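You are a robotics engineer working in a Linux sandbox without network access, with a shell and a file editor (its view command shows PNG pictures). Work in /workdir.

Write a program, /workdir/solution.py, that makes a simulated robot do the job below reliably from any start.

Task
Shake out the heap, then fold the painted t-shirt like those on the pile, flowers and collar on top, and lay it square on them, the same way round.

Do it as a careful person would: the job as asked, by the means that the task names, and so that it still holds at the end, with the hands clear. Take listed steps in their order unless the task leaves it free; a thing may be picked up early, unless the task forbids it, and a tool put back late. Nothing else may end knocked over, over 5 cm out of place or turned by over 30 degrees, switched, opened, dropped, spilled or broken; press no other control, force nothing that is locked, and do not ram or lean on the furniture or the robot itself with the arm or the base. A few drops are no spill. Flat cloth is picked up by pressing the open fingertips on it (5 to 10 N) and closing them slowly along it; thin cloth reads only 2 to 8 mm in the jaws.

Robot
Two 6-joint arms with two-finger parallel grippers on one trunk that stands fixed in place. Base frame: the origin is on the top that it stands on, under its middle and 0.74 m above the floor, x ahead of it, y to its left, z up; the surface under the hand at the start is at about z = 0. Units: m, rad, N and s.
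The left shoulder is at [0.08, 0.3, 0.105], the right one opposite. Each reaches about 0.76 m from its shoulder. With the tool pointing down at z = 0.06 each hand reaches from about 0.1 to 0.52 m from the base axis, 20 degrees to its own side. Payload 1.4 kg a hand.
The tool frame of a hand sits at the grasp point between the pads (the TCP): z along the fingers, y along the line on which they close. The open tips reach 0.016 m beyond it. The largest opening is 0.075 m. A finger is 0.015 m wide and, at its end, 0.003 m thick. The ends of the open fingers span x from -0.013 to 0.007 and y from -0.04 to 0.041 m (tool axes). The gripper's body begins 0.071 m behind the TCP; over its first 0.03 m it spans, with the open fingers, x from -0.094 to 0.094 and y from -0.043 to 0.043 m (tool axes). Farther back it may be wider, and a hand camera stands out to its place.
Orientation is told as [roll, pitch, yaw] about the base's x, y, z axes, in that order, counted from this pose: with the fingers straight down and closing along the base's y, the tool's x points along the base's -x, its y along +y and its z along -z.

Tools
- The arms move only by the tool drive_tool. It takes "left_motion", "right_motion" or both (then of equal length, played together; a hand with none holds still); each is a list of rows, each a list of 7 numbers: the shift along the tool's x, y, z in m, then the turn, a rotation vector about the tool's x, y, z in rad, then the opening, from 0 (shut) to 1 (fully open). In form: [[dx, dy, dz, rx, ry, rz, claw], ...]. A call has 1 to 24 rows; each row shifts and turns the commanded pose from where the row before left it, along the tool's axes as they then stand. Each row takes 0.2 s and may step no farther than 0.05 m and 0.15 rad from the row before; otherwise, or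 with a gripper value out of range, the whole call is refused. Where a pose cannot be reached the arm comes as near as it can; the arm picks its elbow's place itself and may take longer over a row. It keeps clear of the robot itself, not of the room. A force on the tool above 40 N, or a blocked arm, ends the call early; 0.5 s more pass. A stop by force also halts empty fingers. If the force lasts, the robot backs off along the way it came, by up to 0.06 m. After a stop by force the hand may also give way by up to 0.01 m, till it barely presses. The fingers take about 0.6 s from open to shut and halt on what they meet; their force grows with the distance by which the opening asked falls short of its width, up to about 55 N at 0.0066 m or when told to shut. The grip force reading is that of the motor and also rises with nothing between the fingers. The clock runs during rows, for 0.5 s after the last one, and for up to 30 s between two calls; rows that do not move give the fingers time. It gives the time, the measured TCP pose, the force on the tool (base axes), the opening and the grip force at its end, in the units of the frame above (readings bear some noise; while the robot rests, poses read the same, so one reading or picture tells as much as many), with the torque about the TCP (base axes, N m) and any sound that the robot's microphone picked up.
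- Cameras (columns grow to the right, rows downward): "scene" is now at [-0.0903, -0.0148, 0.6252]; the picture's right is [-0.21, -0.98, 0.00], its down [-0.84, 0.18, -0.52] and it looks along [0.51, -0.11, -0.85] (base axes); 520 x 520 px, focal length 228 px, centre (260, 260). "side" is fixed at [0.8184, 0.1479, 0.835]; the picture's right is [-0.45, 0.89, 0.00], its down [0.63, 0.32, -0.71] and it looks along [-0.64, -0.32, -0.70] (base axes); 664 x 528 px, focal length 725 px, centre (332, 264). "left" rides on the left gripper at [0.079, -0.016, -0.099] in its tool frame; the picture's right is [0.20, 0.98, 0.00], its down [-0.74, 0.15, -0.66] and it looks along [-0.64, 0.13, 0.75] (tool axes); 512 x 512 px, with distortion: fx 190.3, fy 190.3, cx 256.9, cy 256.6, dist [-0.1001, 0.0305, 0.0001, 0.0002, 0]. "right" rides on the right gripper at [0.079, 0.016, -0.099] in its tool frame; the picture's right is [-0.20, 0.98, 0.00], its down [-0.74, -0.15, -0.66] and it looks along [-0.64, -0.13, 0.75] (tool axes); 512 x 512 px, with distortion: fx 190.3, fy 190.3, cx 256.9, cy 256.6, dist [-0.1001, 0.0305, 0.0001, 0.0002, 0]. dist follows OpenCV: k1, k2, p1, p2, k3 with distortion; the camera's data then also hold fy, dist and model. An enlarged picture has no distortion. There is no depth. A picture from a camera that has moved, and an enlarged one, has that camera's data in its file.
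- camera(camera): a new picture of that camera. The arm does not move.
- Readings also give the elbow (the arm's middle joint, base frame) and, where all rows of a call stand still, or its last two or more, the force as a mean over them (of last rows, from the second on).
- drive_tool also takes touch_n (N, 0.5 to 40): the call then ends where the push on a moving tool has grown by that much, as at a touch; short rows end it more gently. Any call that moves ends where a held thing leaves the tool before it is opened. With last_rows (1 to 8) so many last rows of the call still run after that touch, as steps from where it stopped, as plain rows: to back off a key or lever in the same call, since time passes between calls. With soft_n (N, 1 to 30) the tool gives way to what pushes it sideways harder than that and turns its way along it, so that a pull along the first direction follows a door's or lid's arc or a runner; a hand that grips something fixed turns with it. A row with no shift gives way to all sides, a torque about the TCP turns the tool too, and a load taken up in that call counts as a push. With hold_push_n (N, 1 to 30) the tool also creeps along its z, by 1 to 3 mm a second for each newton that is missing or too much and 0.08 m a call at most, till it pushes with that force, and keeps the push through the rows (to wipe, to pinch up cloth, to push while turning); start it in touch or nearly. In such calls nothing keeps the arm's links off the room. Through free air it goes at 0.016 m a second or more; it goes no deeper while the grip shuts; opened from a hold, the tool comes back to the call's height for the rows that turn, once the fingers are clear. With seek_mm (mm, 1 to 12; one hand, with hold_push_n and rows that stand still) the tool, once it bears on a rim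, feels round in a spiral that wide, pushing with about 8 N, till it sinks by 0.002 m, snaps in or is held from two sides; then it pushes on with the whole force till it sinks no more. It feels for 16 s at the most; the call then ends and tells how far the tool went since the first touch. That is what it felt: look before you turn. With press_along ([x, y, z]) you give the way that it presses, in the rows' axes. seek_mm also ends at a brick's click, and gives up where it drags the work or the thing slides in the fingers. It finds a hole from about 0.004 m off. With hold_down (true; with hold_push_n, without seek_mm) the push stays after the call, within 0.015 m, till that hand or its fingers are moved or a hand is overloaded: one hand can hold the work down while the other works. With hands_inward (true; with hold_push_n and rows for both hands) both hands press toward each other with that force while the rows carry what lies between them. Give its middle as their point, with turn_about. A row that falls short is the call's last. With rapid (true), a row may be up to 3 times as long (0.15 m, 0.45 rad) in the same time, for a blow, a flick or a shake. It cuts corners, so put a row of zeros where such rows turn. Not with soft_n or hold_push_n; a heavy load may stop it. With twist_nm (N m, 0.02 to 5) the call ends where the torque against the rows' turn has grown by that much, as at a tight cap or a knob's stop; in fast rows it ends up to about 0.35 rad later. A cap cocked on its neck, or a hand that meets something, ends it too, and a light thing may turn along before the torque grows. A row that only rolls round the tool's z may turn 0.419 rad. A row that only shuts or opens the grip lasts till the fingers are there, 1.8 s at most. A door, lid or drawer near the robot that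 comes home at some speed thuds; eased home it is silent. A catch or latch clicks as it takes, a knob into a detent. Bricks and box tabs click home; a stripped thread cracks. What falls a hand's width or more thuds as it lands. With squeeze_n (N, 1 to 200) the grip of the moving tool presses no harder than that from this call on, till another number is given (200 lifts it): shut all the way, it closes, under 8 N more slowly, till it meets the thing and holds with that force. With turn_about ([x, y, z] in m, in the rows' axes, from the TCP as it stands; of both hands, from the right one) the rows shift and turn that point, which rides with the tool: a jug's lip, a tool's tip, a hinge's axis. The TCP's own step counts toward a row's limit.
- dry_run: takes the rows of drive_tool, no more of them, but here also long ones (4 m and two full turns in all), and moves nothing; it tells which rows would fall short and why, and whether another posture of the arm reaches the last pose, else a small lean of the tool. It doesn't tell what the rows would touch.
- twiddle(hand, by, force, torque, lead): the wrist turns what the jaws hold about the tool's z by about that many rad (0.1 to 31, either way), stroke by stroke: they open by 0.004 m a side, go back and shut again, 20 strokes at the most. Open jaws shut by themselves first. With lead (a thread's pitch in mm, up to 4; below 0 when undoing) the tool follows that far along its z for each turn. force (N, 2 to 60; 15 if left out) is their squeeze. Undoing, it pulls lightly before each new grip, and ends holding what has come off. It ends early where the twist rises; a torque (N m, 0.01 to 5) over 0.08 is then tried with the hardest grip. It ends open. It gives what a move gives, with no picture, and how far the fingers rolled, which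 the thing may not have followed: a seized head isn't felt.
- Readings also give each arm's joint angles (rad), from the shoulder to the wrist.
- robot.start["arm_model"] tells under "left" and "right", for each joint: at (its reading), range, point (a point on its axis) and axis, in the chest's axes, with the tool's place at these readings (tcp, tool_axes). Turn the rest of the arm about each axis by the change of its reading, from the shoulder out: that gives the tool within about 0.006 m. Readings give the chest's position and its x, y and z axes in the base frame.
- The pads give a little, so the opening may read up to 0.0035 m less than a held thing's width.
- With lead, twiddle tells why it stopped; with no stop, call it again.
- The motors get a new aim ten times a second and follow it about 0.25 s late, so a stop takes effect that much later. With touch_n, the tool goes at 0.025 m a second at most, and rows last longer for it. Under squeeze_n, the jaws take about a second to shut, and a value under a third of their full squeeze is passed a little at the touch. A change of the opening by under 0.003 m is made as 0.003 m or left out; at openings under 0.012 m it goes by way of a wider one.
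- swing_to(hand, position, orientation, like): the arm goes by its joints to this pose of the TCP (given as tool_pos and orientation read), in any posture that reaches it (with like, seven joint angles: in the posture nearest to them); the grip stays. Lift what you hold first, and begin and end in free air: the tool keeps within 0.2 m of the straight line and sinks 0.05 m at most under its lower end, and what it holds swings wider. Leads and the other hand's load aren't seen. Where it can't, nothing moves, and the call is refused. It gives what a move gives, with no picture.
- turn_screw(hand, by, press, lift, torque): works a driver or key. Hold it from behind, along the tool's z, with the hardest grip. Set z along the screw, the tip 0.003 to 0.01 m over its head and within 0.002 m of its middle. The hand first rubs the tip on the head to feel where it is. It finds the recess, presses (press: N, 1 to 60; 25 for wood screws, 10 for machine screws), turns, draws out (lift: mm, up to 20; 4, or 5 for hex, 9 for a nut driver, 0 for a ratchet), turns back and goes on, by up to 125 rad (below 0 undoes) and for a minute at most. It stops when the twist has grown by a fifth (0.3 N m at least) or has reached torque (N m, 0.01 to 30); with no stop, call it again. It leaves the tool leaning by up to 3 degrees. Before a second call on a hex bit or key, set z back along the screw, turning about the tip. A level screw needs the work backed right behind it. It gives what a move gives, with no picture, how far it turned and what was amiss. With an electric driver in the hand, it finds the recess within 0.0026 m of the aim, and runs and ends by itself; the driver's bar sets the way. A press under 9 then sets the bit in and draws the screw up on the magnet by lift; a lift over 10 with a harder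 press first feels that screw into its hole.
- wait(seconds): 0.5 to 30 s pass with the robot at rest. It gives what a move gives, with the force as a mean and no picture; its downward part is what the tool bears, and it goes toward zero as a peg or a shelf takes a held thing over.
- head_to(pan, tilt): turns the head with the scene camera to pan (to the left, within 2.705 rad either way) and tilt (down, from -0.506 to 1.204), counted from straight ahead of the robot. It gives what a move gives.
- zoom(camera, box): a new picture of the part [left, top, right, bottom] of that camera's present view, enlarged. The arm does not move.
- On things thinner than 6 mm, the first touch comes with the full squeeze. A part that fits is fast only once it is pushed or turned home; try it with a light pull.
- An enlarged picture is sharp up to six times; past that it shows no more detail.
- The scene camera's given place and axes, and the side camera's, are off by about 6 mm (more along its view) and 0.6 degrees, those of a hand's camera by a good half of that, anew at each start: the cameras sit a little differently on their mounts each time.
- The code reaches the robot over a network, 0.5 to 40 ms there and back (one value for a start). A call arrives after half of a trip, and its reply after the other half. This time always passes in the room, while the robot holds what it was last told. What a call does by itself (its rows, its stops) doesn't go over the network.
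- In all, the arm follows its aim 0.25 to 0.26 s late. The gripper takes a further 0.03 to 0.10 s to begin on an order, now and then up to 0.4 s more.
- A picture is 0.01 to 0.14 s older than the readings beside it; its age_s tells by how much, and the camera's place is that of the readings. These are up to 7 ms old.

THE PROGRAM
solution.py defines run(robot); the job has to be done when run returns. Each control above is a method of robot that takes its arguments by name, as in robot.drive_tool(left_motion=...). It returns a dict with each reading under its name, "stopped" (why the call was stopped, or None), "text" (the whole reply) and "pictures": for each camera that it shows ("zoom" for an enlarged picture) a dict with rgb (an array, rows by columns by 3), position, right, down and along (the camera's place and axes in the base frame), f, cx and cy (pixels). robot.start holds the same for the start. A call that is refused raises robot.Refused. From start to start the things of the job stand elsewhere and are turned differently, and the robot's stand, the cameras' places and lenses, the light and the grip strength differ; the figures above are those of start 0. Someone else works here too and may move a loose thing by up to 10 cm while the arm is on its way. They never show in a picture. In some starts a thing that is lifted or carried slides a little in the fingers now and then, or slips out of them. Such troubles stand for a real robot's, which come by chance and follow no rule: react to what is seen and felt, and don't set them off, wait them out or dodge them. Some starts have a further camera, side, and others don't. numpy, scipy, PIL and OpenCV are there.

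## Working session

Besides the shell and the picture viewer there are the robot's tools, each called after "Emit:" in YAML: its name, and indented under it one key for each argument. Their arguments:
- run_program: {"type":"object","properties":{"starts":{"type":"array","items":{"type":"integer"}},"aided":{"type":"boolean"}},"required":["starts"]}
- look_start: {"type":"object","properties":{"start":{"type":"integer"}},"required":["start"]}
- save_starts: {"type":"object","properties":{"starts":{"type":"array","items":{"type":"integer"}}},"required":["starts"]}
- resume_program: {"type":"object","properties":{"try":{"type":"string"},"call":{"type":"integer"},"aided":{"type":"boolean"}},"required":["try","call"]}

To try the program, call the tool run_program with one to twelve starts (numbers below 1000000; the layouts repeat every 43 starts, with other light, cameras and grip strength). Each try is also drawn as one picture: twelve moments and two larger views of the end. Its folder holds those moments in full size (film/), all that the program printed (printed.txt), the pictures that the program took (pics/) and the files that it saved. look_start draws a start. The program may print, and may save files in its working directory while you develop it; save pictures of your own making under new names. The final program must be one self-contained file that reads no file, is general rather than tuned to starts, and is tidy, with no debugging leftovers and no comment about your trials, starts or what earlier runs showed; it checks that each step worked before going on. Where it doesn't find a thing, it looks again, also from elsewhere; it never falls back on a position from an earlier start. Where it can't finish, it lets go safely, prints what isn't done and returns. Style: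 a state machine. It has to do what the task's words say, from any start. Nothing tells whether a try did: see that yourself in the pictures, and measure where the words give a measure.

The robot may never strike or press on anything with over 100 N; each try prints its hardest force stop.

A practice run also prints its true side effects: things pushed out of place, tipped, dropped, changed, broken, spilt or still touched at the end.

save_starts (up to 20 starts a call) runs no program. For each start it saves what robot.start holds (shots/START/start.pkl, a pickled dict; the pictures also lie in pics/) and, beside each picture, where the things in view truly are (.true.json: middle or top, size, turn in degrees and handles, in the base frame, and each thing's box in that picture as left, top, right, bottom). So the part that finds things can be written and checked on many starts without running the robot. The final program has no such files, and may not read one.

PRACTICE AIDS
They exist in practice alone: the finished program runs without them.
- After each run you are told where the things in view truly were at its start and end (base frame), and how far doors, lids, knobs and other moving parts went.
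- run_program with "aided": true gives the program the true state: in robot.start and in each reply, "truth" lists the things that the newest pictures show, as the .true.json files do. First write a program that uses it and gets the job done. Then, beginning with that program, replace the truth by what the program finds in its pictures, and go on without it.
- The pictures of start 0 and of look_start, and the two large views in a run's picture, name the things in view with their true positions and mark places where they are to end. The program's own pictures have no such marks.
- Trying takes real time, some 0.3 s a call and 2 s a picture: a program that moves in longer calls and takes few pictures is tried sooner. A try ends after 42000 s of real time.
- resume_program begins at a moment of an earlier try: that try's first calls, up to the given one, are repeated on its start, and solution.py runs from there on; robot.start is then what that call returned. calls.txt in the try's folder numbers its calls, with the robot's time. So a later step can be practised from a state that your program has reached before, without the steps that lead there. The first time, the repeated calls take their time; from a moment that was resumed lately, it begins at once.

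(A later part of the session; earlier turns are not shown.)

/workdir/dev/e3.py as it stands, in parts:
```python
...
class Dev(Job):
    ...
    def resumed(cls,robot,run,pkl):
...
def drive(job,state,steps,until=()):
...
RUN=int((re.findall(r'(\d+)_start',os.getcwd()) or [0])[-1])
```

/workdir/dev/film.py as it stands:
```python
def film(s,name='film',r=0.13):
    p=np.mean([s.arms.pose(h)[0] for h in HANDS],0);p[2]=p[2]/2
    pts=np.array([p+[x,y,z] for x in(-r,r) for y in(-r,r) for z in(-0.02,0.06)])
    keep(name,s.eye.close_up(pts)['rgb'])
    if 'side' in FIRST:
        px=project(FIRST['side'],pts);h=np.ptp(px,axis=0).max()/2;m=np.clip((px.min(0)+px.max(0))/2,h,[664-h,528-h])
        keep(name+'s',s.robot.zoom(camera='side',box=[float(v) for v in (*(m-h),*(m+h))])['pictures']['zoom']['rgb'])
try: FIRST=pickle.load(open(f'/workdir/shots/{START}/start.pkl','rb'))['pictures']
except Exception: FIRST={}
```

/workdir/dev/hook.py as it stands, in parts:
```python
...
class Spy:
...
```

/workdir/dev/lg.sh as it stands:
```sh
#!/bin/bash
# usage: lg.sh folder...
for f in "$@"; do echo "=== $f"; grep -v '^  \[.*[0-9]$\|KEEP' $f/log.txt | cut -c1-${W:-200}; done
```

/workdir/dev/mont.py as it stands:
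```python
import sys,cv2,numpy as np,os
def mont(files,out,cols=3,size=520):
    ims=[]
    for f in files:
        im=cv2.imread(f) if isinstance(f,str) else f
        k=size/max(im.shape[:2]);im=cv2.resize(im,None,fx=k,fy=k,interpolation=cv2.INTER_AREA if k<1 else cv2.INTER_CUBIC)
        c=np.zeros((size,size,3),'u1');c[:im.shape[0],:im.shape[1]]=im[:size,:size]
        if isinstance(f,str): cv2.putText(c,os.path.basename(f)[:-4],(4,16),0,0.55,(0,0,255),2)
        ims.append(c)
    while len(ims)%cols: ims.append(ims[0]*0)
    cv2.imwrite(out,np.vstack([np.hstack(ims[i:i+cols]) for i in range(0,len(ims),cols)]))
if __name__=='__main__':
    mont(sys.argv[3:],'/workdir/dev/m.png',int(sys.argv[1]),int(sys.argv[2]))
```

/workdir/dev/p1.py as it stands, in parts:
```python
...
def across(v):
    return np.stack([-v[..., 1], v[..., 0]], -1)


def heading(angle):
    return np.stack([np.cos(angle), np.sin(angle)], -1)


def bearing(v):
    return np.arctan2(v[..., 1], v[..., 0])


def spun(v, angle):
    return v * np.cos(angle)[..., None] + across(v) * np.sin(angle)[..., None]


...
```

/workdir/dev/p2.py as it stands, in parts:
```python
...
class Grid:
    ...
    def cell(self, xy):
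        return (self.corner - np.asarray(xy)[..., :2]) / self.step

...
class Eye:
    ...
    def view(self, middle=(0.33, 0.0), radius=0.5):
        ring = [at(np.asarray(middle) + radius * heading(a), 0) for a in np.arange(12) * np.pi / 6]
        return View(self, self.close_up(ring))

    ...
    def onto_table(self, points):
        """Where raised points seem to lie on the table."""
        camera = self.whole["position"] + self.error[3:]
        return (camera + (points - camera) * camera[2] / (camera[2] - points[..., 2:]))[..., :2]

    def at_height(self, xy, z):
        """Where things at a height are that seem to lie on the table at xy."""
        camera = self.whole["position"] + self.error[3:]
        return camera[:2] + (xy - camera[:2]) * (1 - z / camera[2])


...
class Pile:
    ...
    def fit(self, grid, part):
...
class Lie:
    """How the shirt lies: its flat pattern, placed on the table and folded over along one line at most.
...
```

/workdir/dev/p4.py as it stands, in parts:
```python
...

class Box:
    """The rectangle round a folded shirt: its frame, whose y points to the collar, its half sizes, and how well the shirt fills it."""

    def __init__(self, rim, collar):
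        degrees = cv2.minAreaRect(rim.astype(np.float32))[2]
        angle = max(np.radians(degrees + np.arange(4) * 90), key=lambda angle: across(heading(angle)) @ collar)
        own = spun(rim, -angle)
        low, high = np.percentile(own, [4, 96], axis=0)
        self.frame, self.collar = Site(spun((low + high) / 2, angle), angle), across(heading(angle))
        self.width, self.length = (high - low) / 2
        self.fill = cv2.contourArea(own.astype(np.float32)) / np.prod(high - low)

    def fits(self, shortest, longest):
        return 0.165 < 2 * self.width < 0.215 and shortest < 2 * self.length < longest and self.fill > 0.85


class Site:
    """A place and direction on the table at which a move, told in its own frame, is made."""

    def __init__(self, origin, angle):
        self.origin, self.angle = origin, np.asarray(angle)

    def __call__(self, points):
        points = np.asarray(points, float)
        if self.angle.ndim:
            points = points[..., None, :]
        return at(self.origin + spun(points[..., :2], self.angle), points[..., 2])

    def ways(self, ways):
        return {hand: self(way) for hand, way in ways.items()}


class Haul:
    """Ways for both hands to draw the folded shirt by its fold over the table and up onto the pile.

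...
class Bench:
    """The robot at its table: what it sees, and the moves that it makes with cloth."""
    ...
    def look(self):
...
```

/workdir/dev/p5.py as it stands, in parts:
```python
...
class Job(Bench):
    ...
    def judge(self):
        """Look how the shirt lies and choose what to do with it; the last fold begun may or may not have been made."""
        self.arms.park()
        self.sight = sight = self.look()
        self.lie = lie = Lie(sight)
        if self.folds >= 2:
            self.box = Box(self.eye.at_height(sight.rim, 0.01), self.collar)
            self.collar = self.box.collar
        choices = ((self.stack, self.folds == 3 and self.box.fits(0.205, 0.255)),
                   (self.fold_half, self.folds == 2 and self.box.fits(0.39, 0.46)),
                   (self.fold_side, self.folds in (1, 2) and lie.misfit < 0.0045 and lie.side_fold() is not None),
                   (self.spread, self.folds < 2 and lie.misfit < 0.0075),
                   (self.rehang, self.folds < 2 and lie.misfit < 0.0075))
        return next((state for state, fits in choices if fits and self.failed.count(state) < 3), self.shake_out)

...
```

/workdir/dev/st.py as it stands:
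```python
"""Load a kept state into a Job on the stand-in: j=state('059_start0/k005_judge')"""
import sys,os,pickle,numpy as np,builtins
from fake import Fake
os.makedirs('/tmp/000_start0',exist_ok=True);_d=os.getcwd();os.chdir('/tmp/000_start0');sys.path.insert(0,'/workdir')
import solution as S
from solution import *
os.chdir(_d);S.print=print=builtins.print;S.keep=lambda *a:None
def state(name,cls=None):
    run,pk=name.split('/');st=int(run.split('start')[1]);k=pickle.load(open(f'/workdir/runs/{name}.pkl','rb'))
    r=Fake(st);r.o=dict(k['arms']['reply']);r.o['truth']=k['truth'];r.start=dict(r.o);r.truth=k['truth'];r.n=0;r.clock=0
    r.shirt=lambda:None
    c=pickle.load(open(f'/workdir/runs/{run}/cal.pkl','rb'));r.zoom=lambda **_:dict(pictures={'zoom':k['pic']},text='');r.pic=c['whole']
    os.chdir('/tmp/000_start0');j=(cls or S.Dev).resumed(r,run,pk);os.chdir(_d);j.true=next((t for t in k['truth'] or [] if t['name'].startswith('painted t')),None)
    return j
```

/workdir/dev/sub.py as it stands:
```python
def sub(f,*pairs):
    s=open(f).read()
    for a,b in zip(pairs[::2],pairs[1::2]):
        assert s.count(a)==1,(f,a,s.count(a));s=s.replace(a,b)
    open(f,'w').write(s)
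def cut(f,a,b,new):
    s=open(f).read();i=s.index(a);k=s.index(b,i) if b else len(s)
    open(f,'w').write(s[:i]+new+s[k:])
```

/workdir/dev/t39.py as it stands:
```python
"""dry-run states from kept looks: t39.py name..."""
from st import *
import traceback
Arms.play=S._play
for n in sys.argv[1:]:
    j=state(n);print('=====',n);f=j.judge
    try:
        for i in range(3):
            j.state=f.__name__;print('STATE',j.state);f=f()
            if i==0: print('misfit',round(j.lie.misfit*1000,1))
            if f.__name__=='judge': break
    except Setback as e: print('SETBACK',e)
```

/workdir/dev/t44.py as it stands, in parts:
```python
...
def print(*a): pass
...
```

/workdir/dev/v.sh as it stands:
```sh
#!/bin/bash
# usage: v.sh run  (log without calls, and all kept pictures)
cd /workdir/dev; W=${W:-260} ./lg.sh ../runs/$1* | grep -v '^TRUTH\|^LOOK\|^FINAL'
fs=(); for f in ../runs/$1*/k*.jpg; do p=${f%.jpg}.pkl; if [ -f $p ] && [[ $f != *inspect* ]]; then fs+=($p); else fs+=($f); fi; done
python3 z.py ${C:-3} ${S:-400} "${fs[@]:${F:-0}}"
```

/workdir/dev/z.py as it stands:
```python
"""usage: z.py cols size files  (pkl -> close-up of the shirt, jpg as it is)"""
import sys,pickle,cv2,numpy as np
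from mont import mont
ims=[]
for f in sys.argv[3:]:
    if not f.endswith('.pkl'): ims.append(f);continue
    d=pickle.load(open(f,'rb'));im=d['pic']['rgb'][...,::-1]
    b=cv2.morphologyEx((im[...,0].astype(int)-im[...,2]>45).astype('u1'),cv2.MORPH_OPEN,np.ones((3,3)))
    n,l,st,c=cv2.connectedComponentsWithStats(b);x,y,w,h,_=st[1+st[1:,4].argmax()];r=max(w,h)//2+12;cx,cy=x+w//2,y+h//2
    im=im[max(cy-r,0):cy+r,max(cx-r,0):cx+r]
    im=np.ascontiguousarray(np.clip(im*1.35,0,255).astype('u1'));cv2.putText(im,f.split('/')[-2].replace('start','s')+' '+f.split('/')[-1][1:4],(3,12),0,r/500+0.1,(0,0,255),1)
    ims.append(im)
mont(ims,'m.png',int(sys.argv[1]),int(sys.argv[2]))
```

View /workdir/dev/m.png

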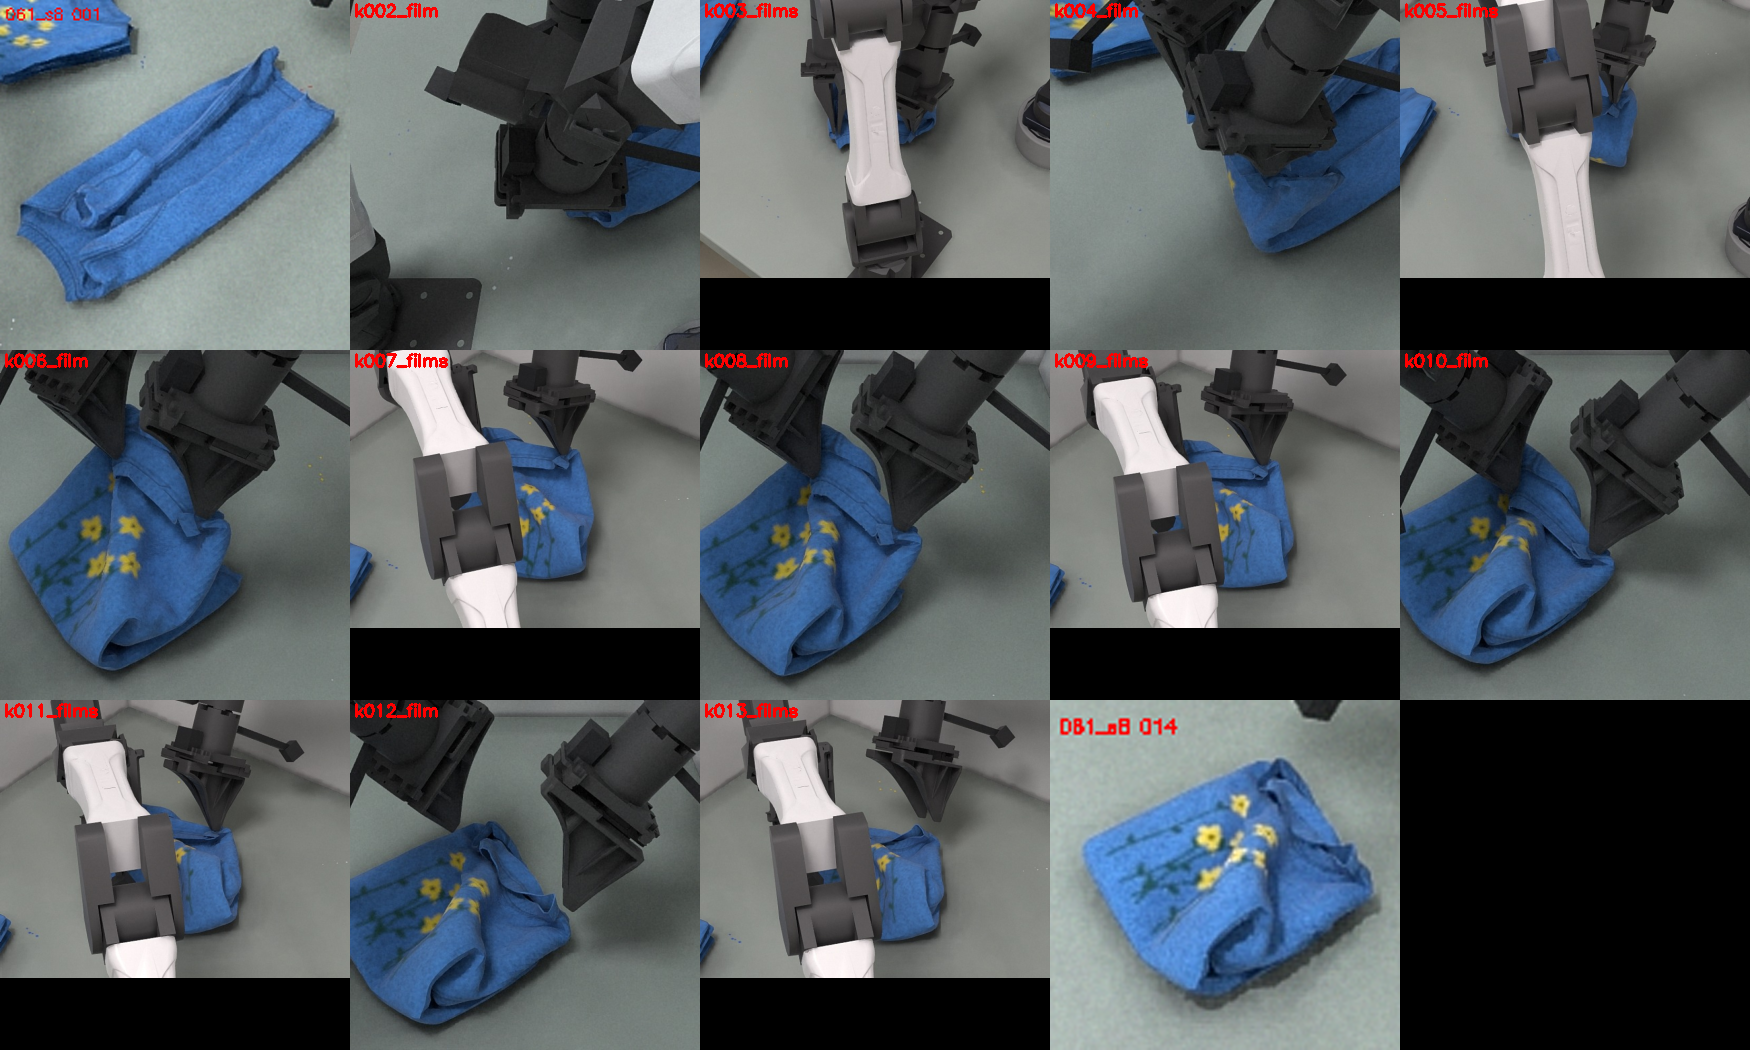

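```bash
cd /workdir/dev; for r in 040 041 042 043 044 045 046 047 048 049 050 051 052 053; do echo $r $(cd ../runs/${r}_start21; ls k*.jpg | sed 's/.jpg//' | tr '\n' ' '); done; ls ../runs/03[5-9]*/k*carry*.jpg 2>/dev/null; grep -n "def stack" -A28 old_p5_A.txt old_p5_C.txt | cut -c1-190 | head -90
```

```text
040 k001_judge k002_carry k003_carry k004_carry k005_near k006_inspect
041 k001_judge k002_near k003_judge
042 k001_judge k002_cams k003_near k004_cams k005_judge
043 k001_judge k002_near k003_judge
044 k001_judge k002_near k003_judge
045 k001_judge k002_near k003_judge
046 k001_judge k002_near k003_judge
047 k001_judge k002_near k003_judge
048 k001_judge k002_near k003_near k004_inspect
049 k001_judge k002_near k003_near k004_inspect
050 k001_judge k002_near k003_near k004_inspect
051 k001_judge k002_near k003_near k004_inspect
052 k001_judge k002_inspect
053 k001_judge k002_inspect
../runs/036_start21/k002_carry.jpg
../runs/036_start21/k004_carry.jpg
../runs/037_start21/k002_carry.jpg
../runs/037_start21/k004_carry.jpg
../runs/039_start21/k003_carry.jpg
old_p5_A.txt:293:    def stack(self):
old_p5_A.txt-294-        """Take the folded shirt by its shoulders, let it hang, and lay it on the pile."""
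old_p5_A.txt-295-        packet, (width, length) = self.box(0.014)
old_p5_A.txt-296-        lay, sides = self.pile_ways()
old_p5_A.txt-297-        spots = dict(zip((-1, 1), self.end_spots(packet, width, length, 0.028, 0.008)))
old_p5_A.txt-298-        grips, cost = self.grips({hand: spots[side] for hand, side in sides.items()}, 0.4, sweep=0.025)
old_p5_A.txt-299-        legs, more = self.plan_carry(grips, packet, lay)
old_p5_A.txt-300-        print('CARRY', cost, more, self.arms.plan([leg(**{h: (p + 0.025 * UP, R, None) for h, (p, R) in grips.items()}), *legs], 1)[2], [[attitude(h, *l[3][h][:2]).round(1).
old_p5_A.txt-301-        self.pinch(grips, 0.05, self.collar)
old_p5_A.txt-302-        self.arms.move(*legs[1:-4])
old_p5_A.txt-303-        self.check_hold()
old_p5_A.txt-304-        self.hanging()
old_p5_A.txt-305-        self.arms.move(*legs[-4:])
old_p5_A.txt-306-        self.release(*HANDS, strokes=dict.fromkeys(HANDS, 0.04 * across(heading(self.pile.angle))))
old_p5_A.txt-307-        return self.inspect
old_p5_A.txt-308-
old_p5_A.txt-309-    def hanging(self):
old_p5_A.txt-310-        pass
old_p5_A.txt-311-
old_p5_A.txt-312-    def inspect(self):
old_p5_A.txt-313-        self.arms.park()
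old_p5_A.txt-314-        return None
--
old_p5_C.txt:298:    def stack(self):
old_p5_C.txt-299-        """Take the folded shirt by its fold, let it hang, and lay it on the pile."""
old_p5_C.txt-300-        packet, (width, length) = self.box(0.014)
old_p5_C.txt-301-        grips, cost = self.grips_to_carry(self.end_spots(packet, width, -length, 0.012))
old_p5_C.txt-302-        if cost > 10:
old_p5_C.txt-303-            raise Setback("the fold is out of reach")
old_p5_C.txt-304-        legs, more = self.plan_carry(grips, packet, length)
old_p5_C.txt-305-        print('CARRY', cost, more, self.arms.plan([leg(**{h: (p + 0.025 * UP, R, None) for h, (p, R) in grips.items()}), *legs], 1)[2], [[attitude(h, *l[3][h][:2]).round(1).
old_p5_C.txt-306-        self.pinch(grips, 0.05, -self.collar)
old_p5_C.txt-307-        self.arms.move(*legs[:-4])
old_p5_C.txt-308-        self.check_hold()
old_p5_C.txt-309-        self.hanging()
old_p5_C.txt-310-        self.arms.move(*self.arms.made_up(legs[-4:-1]))
old_p5_C.txt-311-        self.arms.move(*self.arms.made_up(legs[-1:]))
old_p5_C.txt-312-        self.release(*HANDS, stroke=-0.015 * across(heading(self.pile.angle)))
old_p5_C.txt-313-        return self.inspect
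old_p5_C.txt-314-
old_p5_C.txt-315-    def hanging(self):
old_p5_C.txt-316-        pass
old_p5_C.txt-317-
old_p5_C.txt-318-    def inspect(self):
old_p5_C.txt-319-        self.arms.park()
old_p5_C.txt-320-        return None
```

```bash
cd /workdir/dev; R=../runs; python3 z.py 6 290 $R/040_start21/k00{2,3,4}_carry.jpg $R/040_start21/k005_near.jpg $R/040_start21/k006_inspect.jpg $R/039_start21/k003_carry.jpg $R/04{1,3,4,5,6}_start21/k003_judge.pkl $R/042_start21/k005_judge.pkl $R/04{8,9}_start21/k004_inspect.jpg $R/05{0,1}_start21/k004_inspect.jpg $R/05{2,3}_start21/k002_inspect.jpg
```

```text
(no output)
```

View /workdir/dev/m.png

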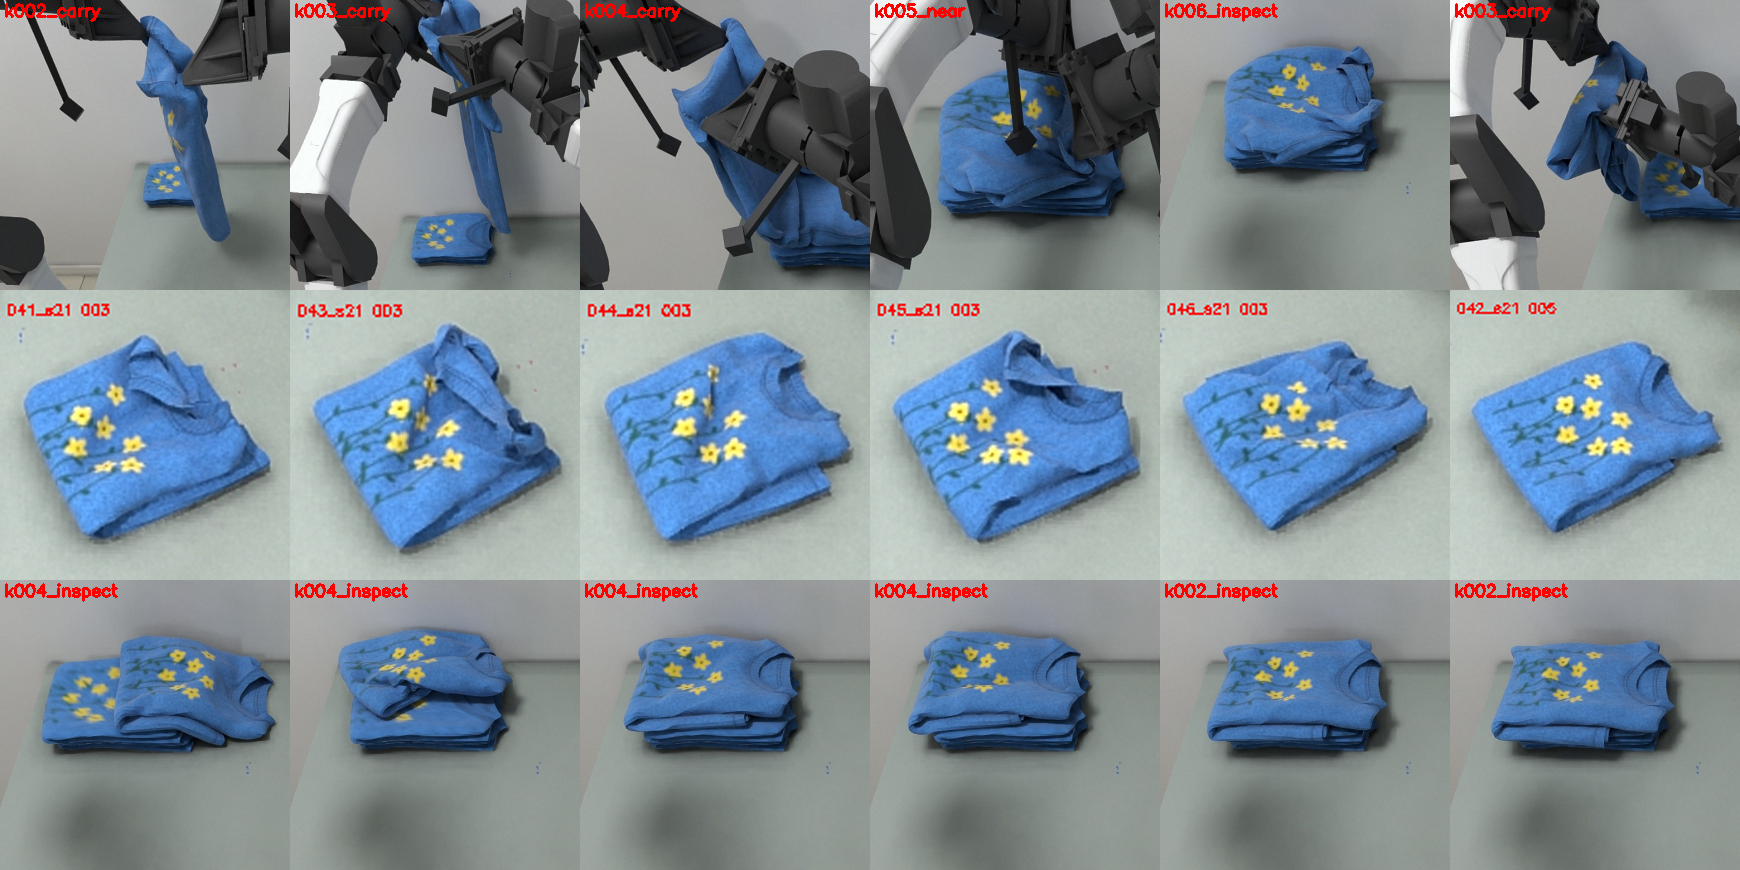

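```bash
cd /workdir/dev; python3 - <<'E'
from sub import *
cut('p4.py','class Box:','class Site:','''class Box:
    """The rectangle round a folded shirt: its frame, whose y points to the collar, its half sizes, and how well the shirt fills it."""

    def __init__(self, rim, collar):
        angle, low, high = self.bounds(rim, collar)
        self.frame, self.collar = Site(spun((low + high) / 2, angle), angle), across(heading(angle))
        self.width, self.length = (high - low) / 2
        self.fill = cv2.contourArea(rim.astype(np.float32)) / np.prod(high - low)

    @staticmethod
    def bounds(rim, collar):
        degrees = cv2.minAreaRect(rim.astype(np.float32))[2]
        angle = max(np.radians(degrees + np.arange(4) * 90), key=lambda angle: across(heading(angle)) @ collar)
        return angle, *np.percentile(spun(rim, -angle), [4, 96], axis=0)

    def fits(self, shortest, longest):
        return 0.165 < 2 * self.width < 0.215 and shortest < 2 * self.length < longest and self.fill > 0.85


class Packet(Box):
    """The rectangle round the shirt once it is folded in half, set by its fold, since the collar's end may lie loose."""

    @staticmethod
    def bounds(rim, collar):
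        angle = bearing(collar) - np.pi / 2
        for reach in (0.05, 0.03, 0.02):
            x, y = spun(rim, -angle).T
            left, right = np.percentile(x[y < y.min() + 0.09], [12, 88])
            fold = (np.abs(x - (left + right) / 2) < 0.06) & (y < np.percentile(y, 10) + reach)
            turned, angle = angle, angle + np.arctan(np.polyfit(x[fold], y[fold], 1)[0])
        return turned, np.array([left, np.median(y[fold])]), np.array([right, np.percentile(y, 96)])


''')
sub('p5.py','self.box = Box(self.eye','self.box = (Box, Packet)[self.folds - 2](self.eye')
E
cat > t45.py <<'E'
from st import *
ims=[]
for n in sys.argv[1:]:
    j=state(n);g=Bench.look(j);rim=j.eye.at_height(g.rim,0.01);im=g.view.rgb.copy()
    for K,c in((Box,(255,0,0)),(Packet,(255,255,0))):
        b=K(rim,j.collar);print(n,K.__name__,b.frame.origin,np.degrees(b.frame.angle).round(),np.round([2*b.width,2*b.length,b.fill],3))
        q=j.eye.onto_table(b.frame(np.array([(-1,-1,1),(1,-1,1),(1,1,1),(-1,1,1)])*[b.width,b.length,0.01]))
        cv2.polylines(im,[np.round(j.grid.cell(q)[:,::-1]).astype(np.int32)],True,c,1)
    r,c=j.grid.cell(g.middle).astype(int);ims.append(im[max(r-90,0):r+90,c-90:c+90,::-1])
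from mont import mont
mont(ims,'m.png',5,350)
E
cat > r.py <<'E'
class X(Dev):
    def judge(s):
        o=super().judge();print('WOULD',o.__name__);return s.stack
def run(robot):
    job=X.resumed(Spy(robot),*{62:('060_start8','k008_judge'),63:('060_start5','k017_judge')}[RUN])
    drive(job,job.judge,6)
E
./mk.sh e3.py film.py r.py; python3 t45.py 060_start5/k017_judge 060_start8/k008_judge 061_start8/k014_judge 060_start13/k010_judge 060_start17/k016_judge; python3 fr.py 060_start17/k016_judge 62 >/dev/null; python3 t39.py 060_start17/k016_judge 060_start8/k008_judge| grep -v '^  \['
```

```text
built
060_start5/k017_judge Box [0.169 0.166] 13.0 [0.213 0.186 0.846]
060_start5/k017_judge Packet [0.174 0.168] 15.0 [0.193 0.185 0.938]
060_start8/k008_judge Box [ 0.438 -0.143] 207.0 [0.215 0.207 0.855]
060_start8/k008_judge Packet [ 0.441 -0.147] -148.0 [0.187 0.211 0.962]
061_start8/k014_judge Box [ 0.428 -0.139] 209.0 [0.188 0.22  0.886]
061_start8/k014_judge Packet [ 0.423 -0.141] -153.0 [0.181 0.216 0.935]
060_start13/k010_judge Box [ 0.203 -0.142] 166.0 [0.177 0.21  0.884]
060_start13/k010_judge Packet [ 0.205 -0.143] -191.0 [0.174 0.208 0.906]
060_start17/k016_judge Box [ 0.284 -0.193] 193.0 [0.189 0.224 0.905]
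060_start17/k016_judge Packet [ 0.284 -0.193] -167.0 [0.18  0.223 0.956]
===== 060_start17/k016_judge
STATE judge
LOOK judge  area 0.04 pile [ 0.495 -0.308] 132
BOX [ 0.284 -0.193] -167.0 [0.18  0.223 0.956]
misfit 9.0
STATE stack
  route 1 True [ 0.255 -0.185  1.047] 5.9
  course 1.9 19.0 0.0 [[0.2, 0.2, 0.8], [-0.0, -0.1, 1.3]]
  course 4.9 18.0 0.004 [[0.0, -0.0, -1.8], [-0.1, -0.3, 1.3]]
PINCH {'left': (array([ 0.199, -0.117]), array([0.23, 0.22, 0.76])), 'right': (array([ 0.326, -0.087]), array([-0.03, -0.1 ,  1.31]))}
  faults [0.063, 0.006] {'left': array([ 0.2 , -0.12,  0.06]), 'right': array([ 0.33, -0.09,  0.06])}
STATE inspectTraceback (most recent call last):
  File "/workdir/dev/t39.py", line 11, in <module>
    if f.__name__=='judge': break
       ^^^^^^^^^^
AttributeError: 'NoneType' object has no attribute '__name__'. Did you mean: '__ne__'?
```

View /workdir/dev/m.png

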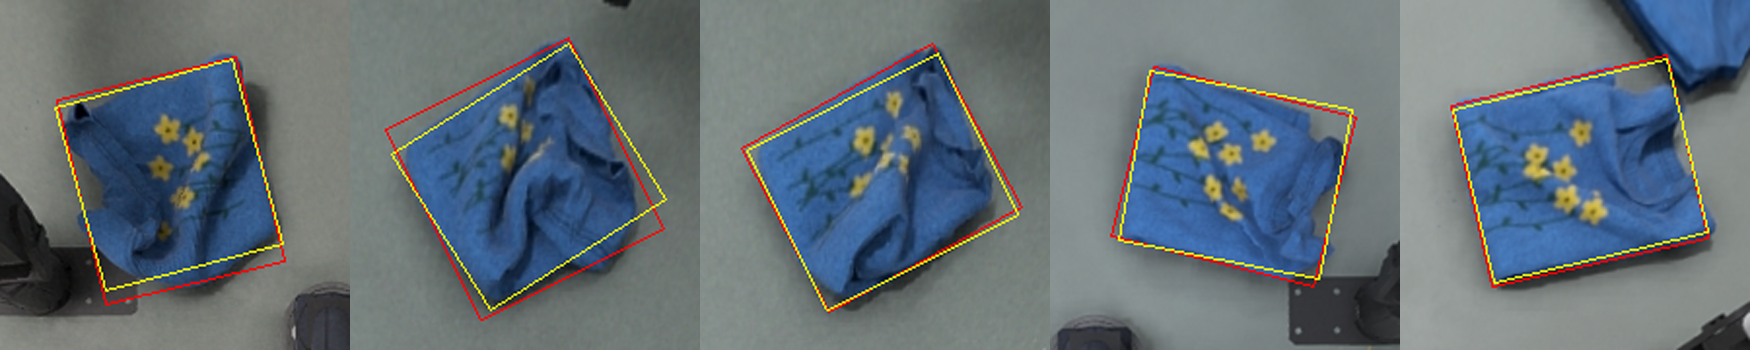

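Emit:
resume_program:
  try: "060_start8"
  call: 113
  aided: true

```text
start 8: the program ran to its end; ended at 193 s after 11 calls; force stops 0; side effects: none; picture: runs/062_start8/film.png
truly, at the start (base frame, m): painted t-shirt middle [0.215, 0.107, 0.027], its own corners (two of the hem, then the upper outer ends) [[0.225, 0.104, 0.001], [0.183, 0.145, 0.001], [0.155, 0.174, 0.002], [0.279, 0.041, 0.001]], the middle of its top edge [0.197, 0.213, 0.003], 24% lying open; folded blue t-shirt middle [0.56, 0.184, 0.031], turned -155.0 degrees; folded blue t-shirt middle [0.568, 0.182, 0.01], turned -158.0 degrees
truly, at the end (base frame, m): painted t-shirt middle [0.551, 0.18, 0.055], its own corners (two of the hem, then the upper outer ends) [[0.578, 0.14, 0.049], [0.522, 0.122, 0.045], [0.505, 0.14, 0.05], [0.574, 0.098, 0.048]], the middle of its top edge [0.624, 0.072, 0.03], 33% lying open; folded blue t-shirt middle [0.56, 0.184, 0.031], turned -155.0 degrees; folded blue t-shirt middle [0.568, 0.182, 0.01], turned -158.0 degrees
```

```bash
cd /workdir/dev; C=3 S=450 ./v.sh 062;  awk '/^STATE stack/{p=1} p' ../runs/060_start17/log.txt | cut -c1-200 | head -30
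```

```text
=== ../runs/062_start8
STATE judge call 114 t 0 wall 2
BOX [ 0.44  -0.147] -148.0 [0.188 0.212 0.96 ]
WOULD stack
STATE stack call 115 t 0 wall 4
  route -1 True [ 0.43 -0.15 -2.88] 1.3
  course 4.8 5.8 0.0 [[0.4, 0.5, 0.9], [-0.0, -0.1, 1.3]]
  course 7.6 4.0 0.0 [[0.7, 0.1, 0.1], [-0.0, -0.1, 1.3]]
PINCH {'left': (array([ 0.452, -0.036]), array([0.38, 0.52, 0.9 ])), 'right': (array([ 0.335, -0.109]), array([-0.03, -0.1 ,  1.26]))}
STATE inspect call 123 t 191.2 wall 185
OWN corners [[-84, -100, 62], [84, -112, 75], [111, 89, 25], [-99, 120, 49]] neck [-11, 129, 30] hem,cuffs [[2, 47, 49], [61, 40, 45], [68, 17, 50], [24, 84, 48]] top 0.091 est [-8, -7, 0]
STATE stack call 184 t 294.8 wall 1495
  route 1 True [ 0.255 -0.185  1.047] 5.9
  course 1.6 18.0 0.004 [[0.0, -0.0, -1.8], [-0.1, -0.3, 1.3]]
  course 1.8 21.8 0.0 [[0.2, 0.3, 0.9], [-0.1, -0.2, 1.1]]
PINCH {'left': (array([ 0.196, -0.117]), array([ 0.  , -0.  , -1.83])), 'right': (array([ 0.331, -0.086]), array([-0.08, -0.3 ,  1.3 ]))}
  faults [0.065] {'left': array([ 0.2 , -0.12,  0.06]), 'right': array([ 0.33, -0.09,  0.06])}
SETBACK the arms have no clear way
STATE recover call 184 t 294.8 wall 1501
STATE judge call 184 t 294.8 wall 1501
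TRUTH [[0.319, -0.236, 0.009], [0.283, -0.25, 0.007], [0.249, -0.246, 0.013], [0.365, -0.159, 0.018]] [0.31, -0.292, 0.002] 0.27 0.051
LOOK judge  area 0.04 pile [ 0.495 -0.308] 132
KEEP k017_judge 185
BOX [ 0.284 -0.193] 193.0 [0.189 0.224 0.905]
STATE stack call 185 t 294.8 wall 1505
  route 1 True [ 0.255 -0.185  1.047] 5.9
  course 1.6 18.0 0.004 [[0.0, -0.0, -1.8], [-0.1, -0.3, 1.3]]
  course 1.8 21.7 0.0 [[0.2, 0.3, 0.9], [-0.1, -0.2, 1.1]]
PINCH {'left': (array([ 0.196, -0.117]), array([ 0.  , -0.  , -1.83])), 'right': (array([ 0.331, -0.086]), array([-0.08, -0.3 ,  1.3 ]))}
  faults [0.065] {'left': array([ 0.2 , -0.12,  0.06]), 'right': array([ 0.33, -0.09,  0.06])}
SETBACK the arms have no clear way
STATE recover call 185 t 294.8 wall 1510
```

View /workdir/dev/m.png

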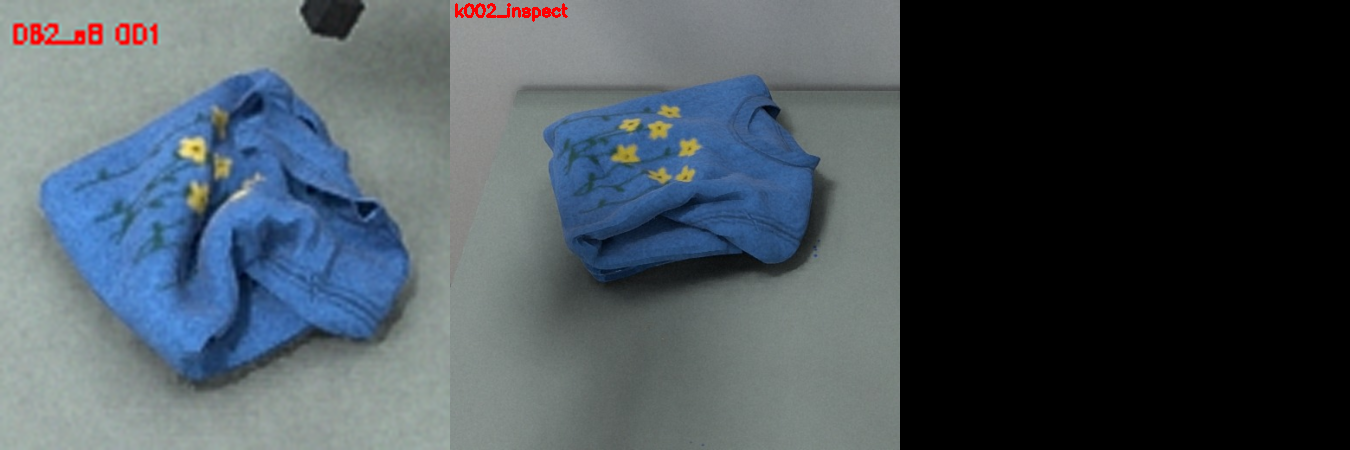

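```bash
cd /workdir/dev; awk '/^STATE fold_side/{p=1} /^STATE judge/{p=0} p' ../runs/060_start8/log.txt | cut -c1-200; cat > t46.py <<'E'
from st import *
for n in sys.argv[1:]:
    j=state(n);g=Bench.look(j);lie=Lie(g);fit=lie.fit
    normal=heading(fit[3]-fit[2]);offset=fit[4]-heading(fit[3])@fit[:2]
    print(n,'first fold at top, hem',((offset-normal[1]*np.array([0,-0.43]))/normal[0]).round(3),'misfit',round(lie.misfit*1000,1))
    print('   truth own',[spun(np.array(c[:2])-fit[:2],-fit[2]).round(3) for c in j.true['own_corners']+[j.true['neck']]])
E
python3 t46.py 060_start1/k012_judge 060_start1/k018_judge 060_start5/k015_judge 060_start8/k006_judge 060_start13/k008_judge 060_start17/k014_judge
```

```text
STATE fold_side call 96 t 131.4 wall 520
  course 1.0 0.2 0.0 [[0.0, -0.0, 0.6], [0.3, 0.2, 0.6]]
  course 1.9 0.5 0.0 [[0.0, 0.1, -1.7], [0.3, 0.2, 0.6]]
  course 2.0 0.3 0.0 [[0.0, -0.0, 0.6], [0.4, -0.2, -0.6]]
  course 2.8 0.6 0.0 [[0.0, 0.1, -1.7], [0.4, -0.2, -0.6]]
PINCH {'left': (array([0.368, 0.198]), array([ 0.  , -0.  ,  0.56])), 'right': (array([ 0.542, -0.074]), array([0.35, 0.24, 0.58]))}
  [97 drive_tool wall 2 dt 4.2 t 135.6] L [0.3691, 0.1928, 0.0747] F[-0.7, 0.1, 1.5] w 0.0406 R [0.5382, -0.0773, 0.0713] F[-8.7, -5.2, -3.2] w 0.0403
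  [lag [ 0.  1. -4.] [-2.  2. -1.] tip [0.368 0.197 0.059] [ 0.544 -0.076  0.056] 0
  [98 drive_tool wall 16 dt 2.2 t 137.8] L [0.3687, 0.194, 0.0172] F[0.2, -0.9, 8.6] w 0.0395 R [0.5357, -0.0756, 0.0179] F[1.5, 0.3, 10.2] w 0.0403
  [lag [ -1.  -1. -17.] [-20.  -5. -35.] tip [0.367 0.198 0.002] [ 0.542 -0.074  0.003] 0
  [99 drive_tool wall 26 dt 2.5 t 140.3] L [0.3682, 0.1935, 0.0169] F[-1.0, -0.9, 9.9] w 0.0031 R [0.5361, -0.0736, 0.0175] F[-5.7, -3.9, 8.0] w 0.0031
  [lag [ -1.  -1. -18.] [-22.  -8. -38.] tip [0.367 0.198 0.001] [ 0.542 -0.072  0.003] 0
  [100 drive_tool wall 13 dt 1.3 t 141.6] L [0.3682, 0.1941, 0.0397] F[-0.5, -0.2, -1.8] w 0.0031 R [0.5354, -0.0738, 0.0384] F[4.7, 2.7, 0.6] w 0.0031
  [lag [1. 1. 1.] [-1. -0.  1.] tip [0.367 0.198 0.024] [ 0.541 -0.072  0.024] 0
  [101 drive_tool wall 19 dt 2.4 t 144.0] L [0.2383, 0.0931, 0.0606] F[0.6, -1.1, 1.3] w 0.0031 R [0.4717, -0.1334, 0.0385] F[3.3, 1.8, -0.9] w 0.0029
  [lag [ 0.  3. -2.] [ 0. -2.  5.] tip [0.246 0.103 0.049] [ 0.484 -0.127  0.029] 0
  [102 drive_tool wall 8 dt 0.9 t 144.9] L [0.2318, 0.0898, 0.0323] F[0.4, -1.1, 0.3] w 0.0031 R [0.4692, -0.1374, 0.0322] F[-1.4, 1.6, 0.8] w 0.0029
  [lag [ 0.  5. -3.] [ 0. -3.  1.] tip [0.24  0.1   0.021] [ 0.482 -0.131  0.024] 0
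  [103 drive_tool wall 12 dt 2.0 t 146.9] L [0.2007, 0.0723, 0.0861] F[-0.4, 1.5, -2.1] w 0.0304 R [0.4226, -0.1598, 0.0756] F[1.9, 2.6, -2.4] w 0.0302
  [lag [-1. -2.  0.] [-1. -1.  3.] tip [0.209 0.082 0.075] [ 0.438 -0.153  0.074] 0
060_start1/k012_judge first fold at top, hem [0.089 0.056] misfit 2.0
   truth own [array([-0.041, -0.4  ]), array([-0.142, -0.422]), array([-0.236, -0.094]), array([ 0.025, -0.091]), array([-0.   , -0.014])]
060_start1/k018_judge first fold at top, hem [0.092 0.095] misfit 1.6
   truth own [array([ 0.032, -0.429]), array([-0.151, -0.433]), array([-0.187, -0.093]), array([ 0.066, -0.083]), array([-0.004, -0.006])]
060_start5/k015_judge first fold at top, hem [0.084 0.089] misfit 1.1
   truth own [array([ 0.031, -0.421]), array([-0.138, -0.43 ]), array([-0.224, -0.1  ]), array([ 0.047, -0.092]), array([ 0.011, -0.009])]
060_start8/k006_judge first fold at top, hem [-0.083 -0.087] misfit 2.3
   truth own [array([ 0.154, -0.431]), array([-0.037, -0.421]), array([-0.018, -0.085]), array([ 0.202, -0.088]), array([-0.009, -0.005])]
060_start13/k008_judge first fold at top, hem [-0.085 -0.092] misfit 2.7
   truth own [array([ 0.147, -0.445]), array([-0.04 , -0.424]), array([-0.036, -0.091]), array([ 0.156, -0.102]), array([ 0.001, -0.012])]
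060_start17/k014_judge first fold at top, hem [-0.089 -0.104] misfit 1.7
   truth own [array([ 0.157, -0.429]), array([-0.041, -0.428]), array([-0.042, -0.083]), array([ 0.232, -0.095]), array([-0.009, -0.005])]
```

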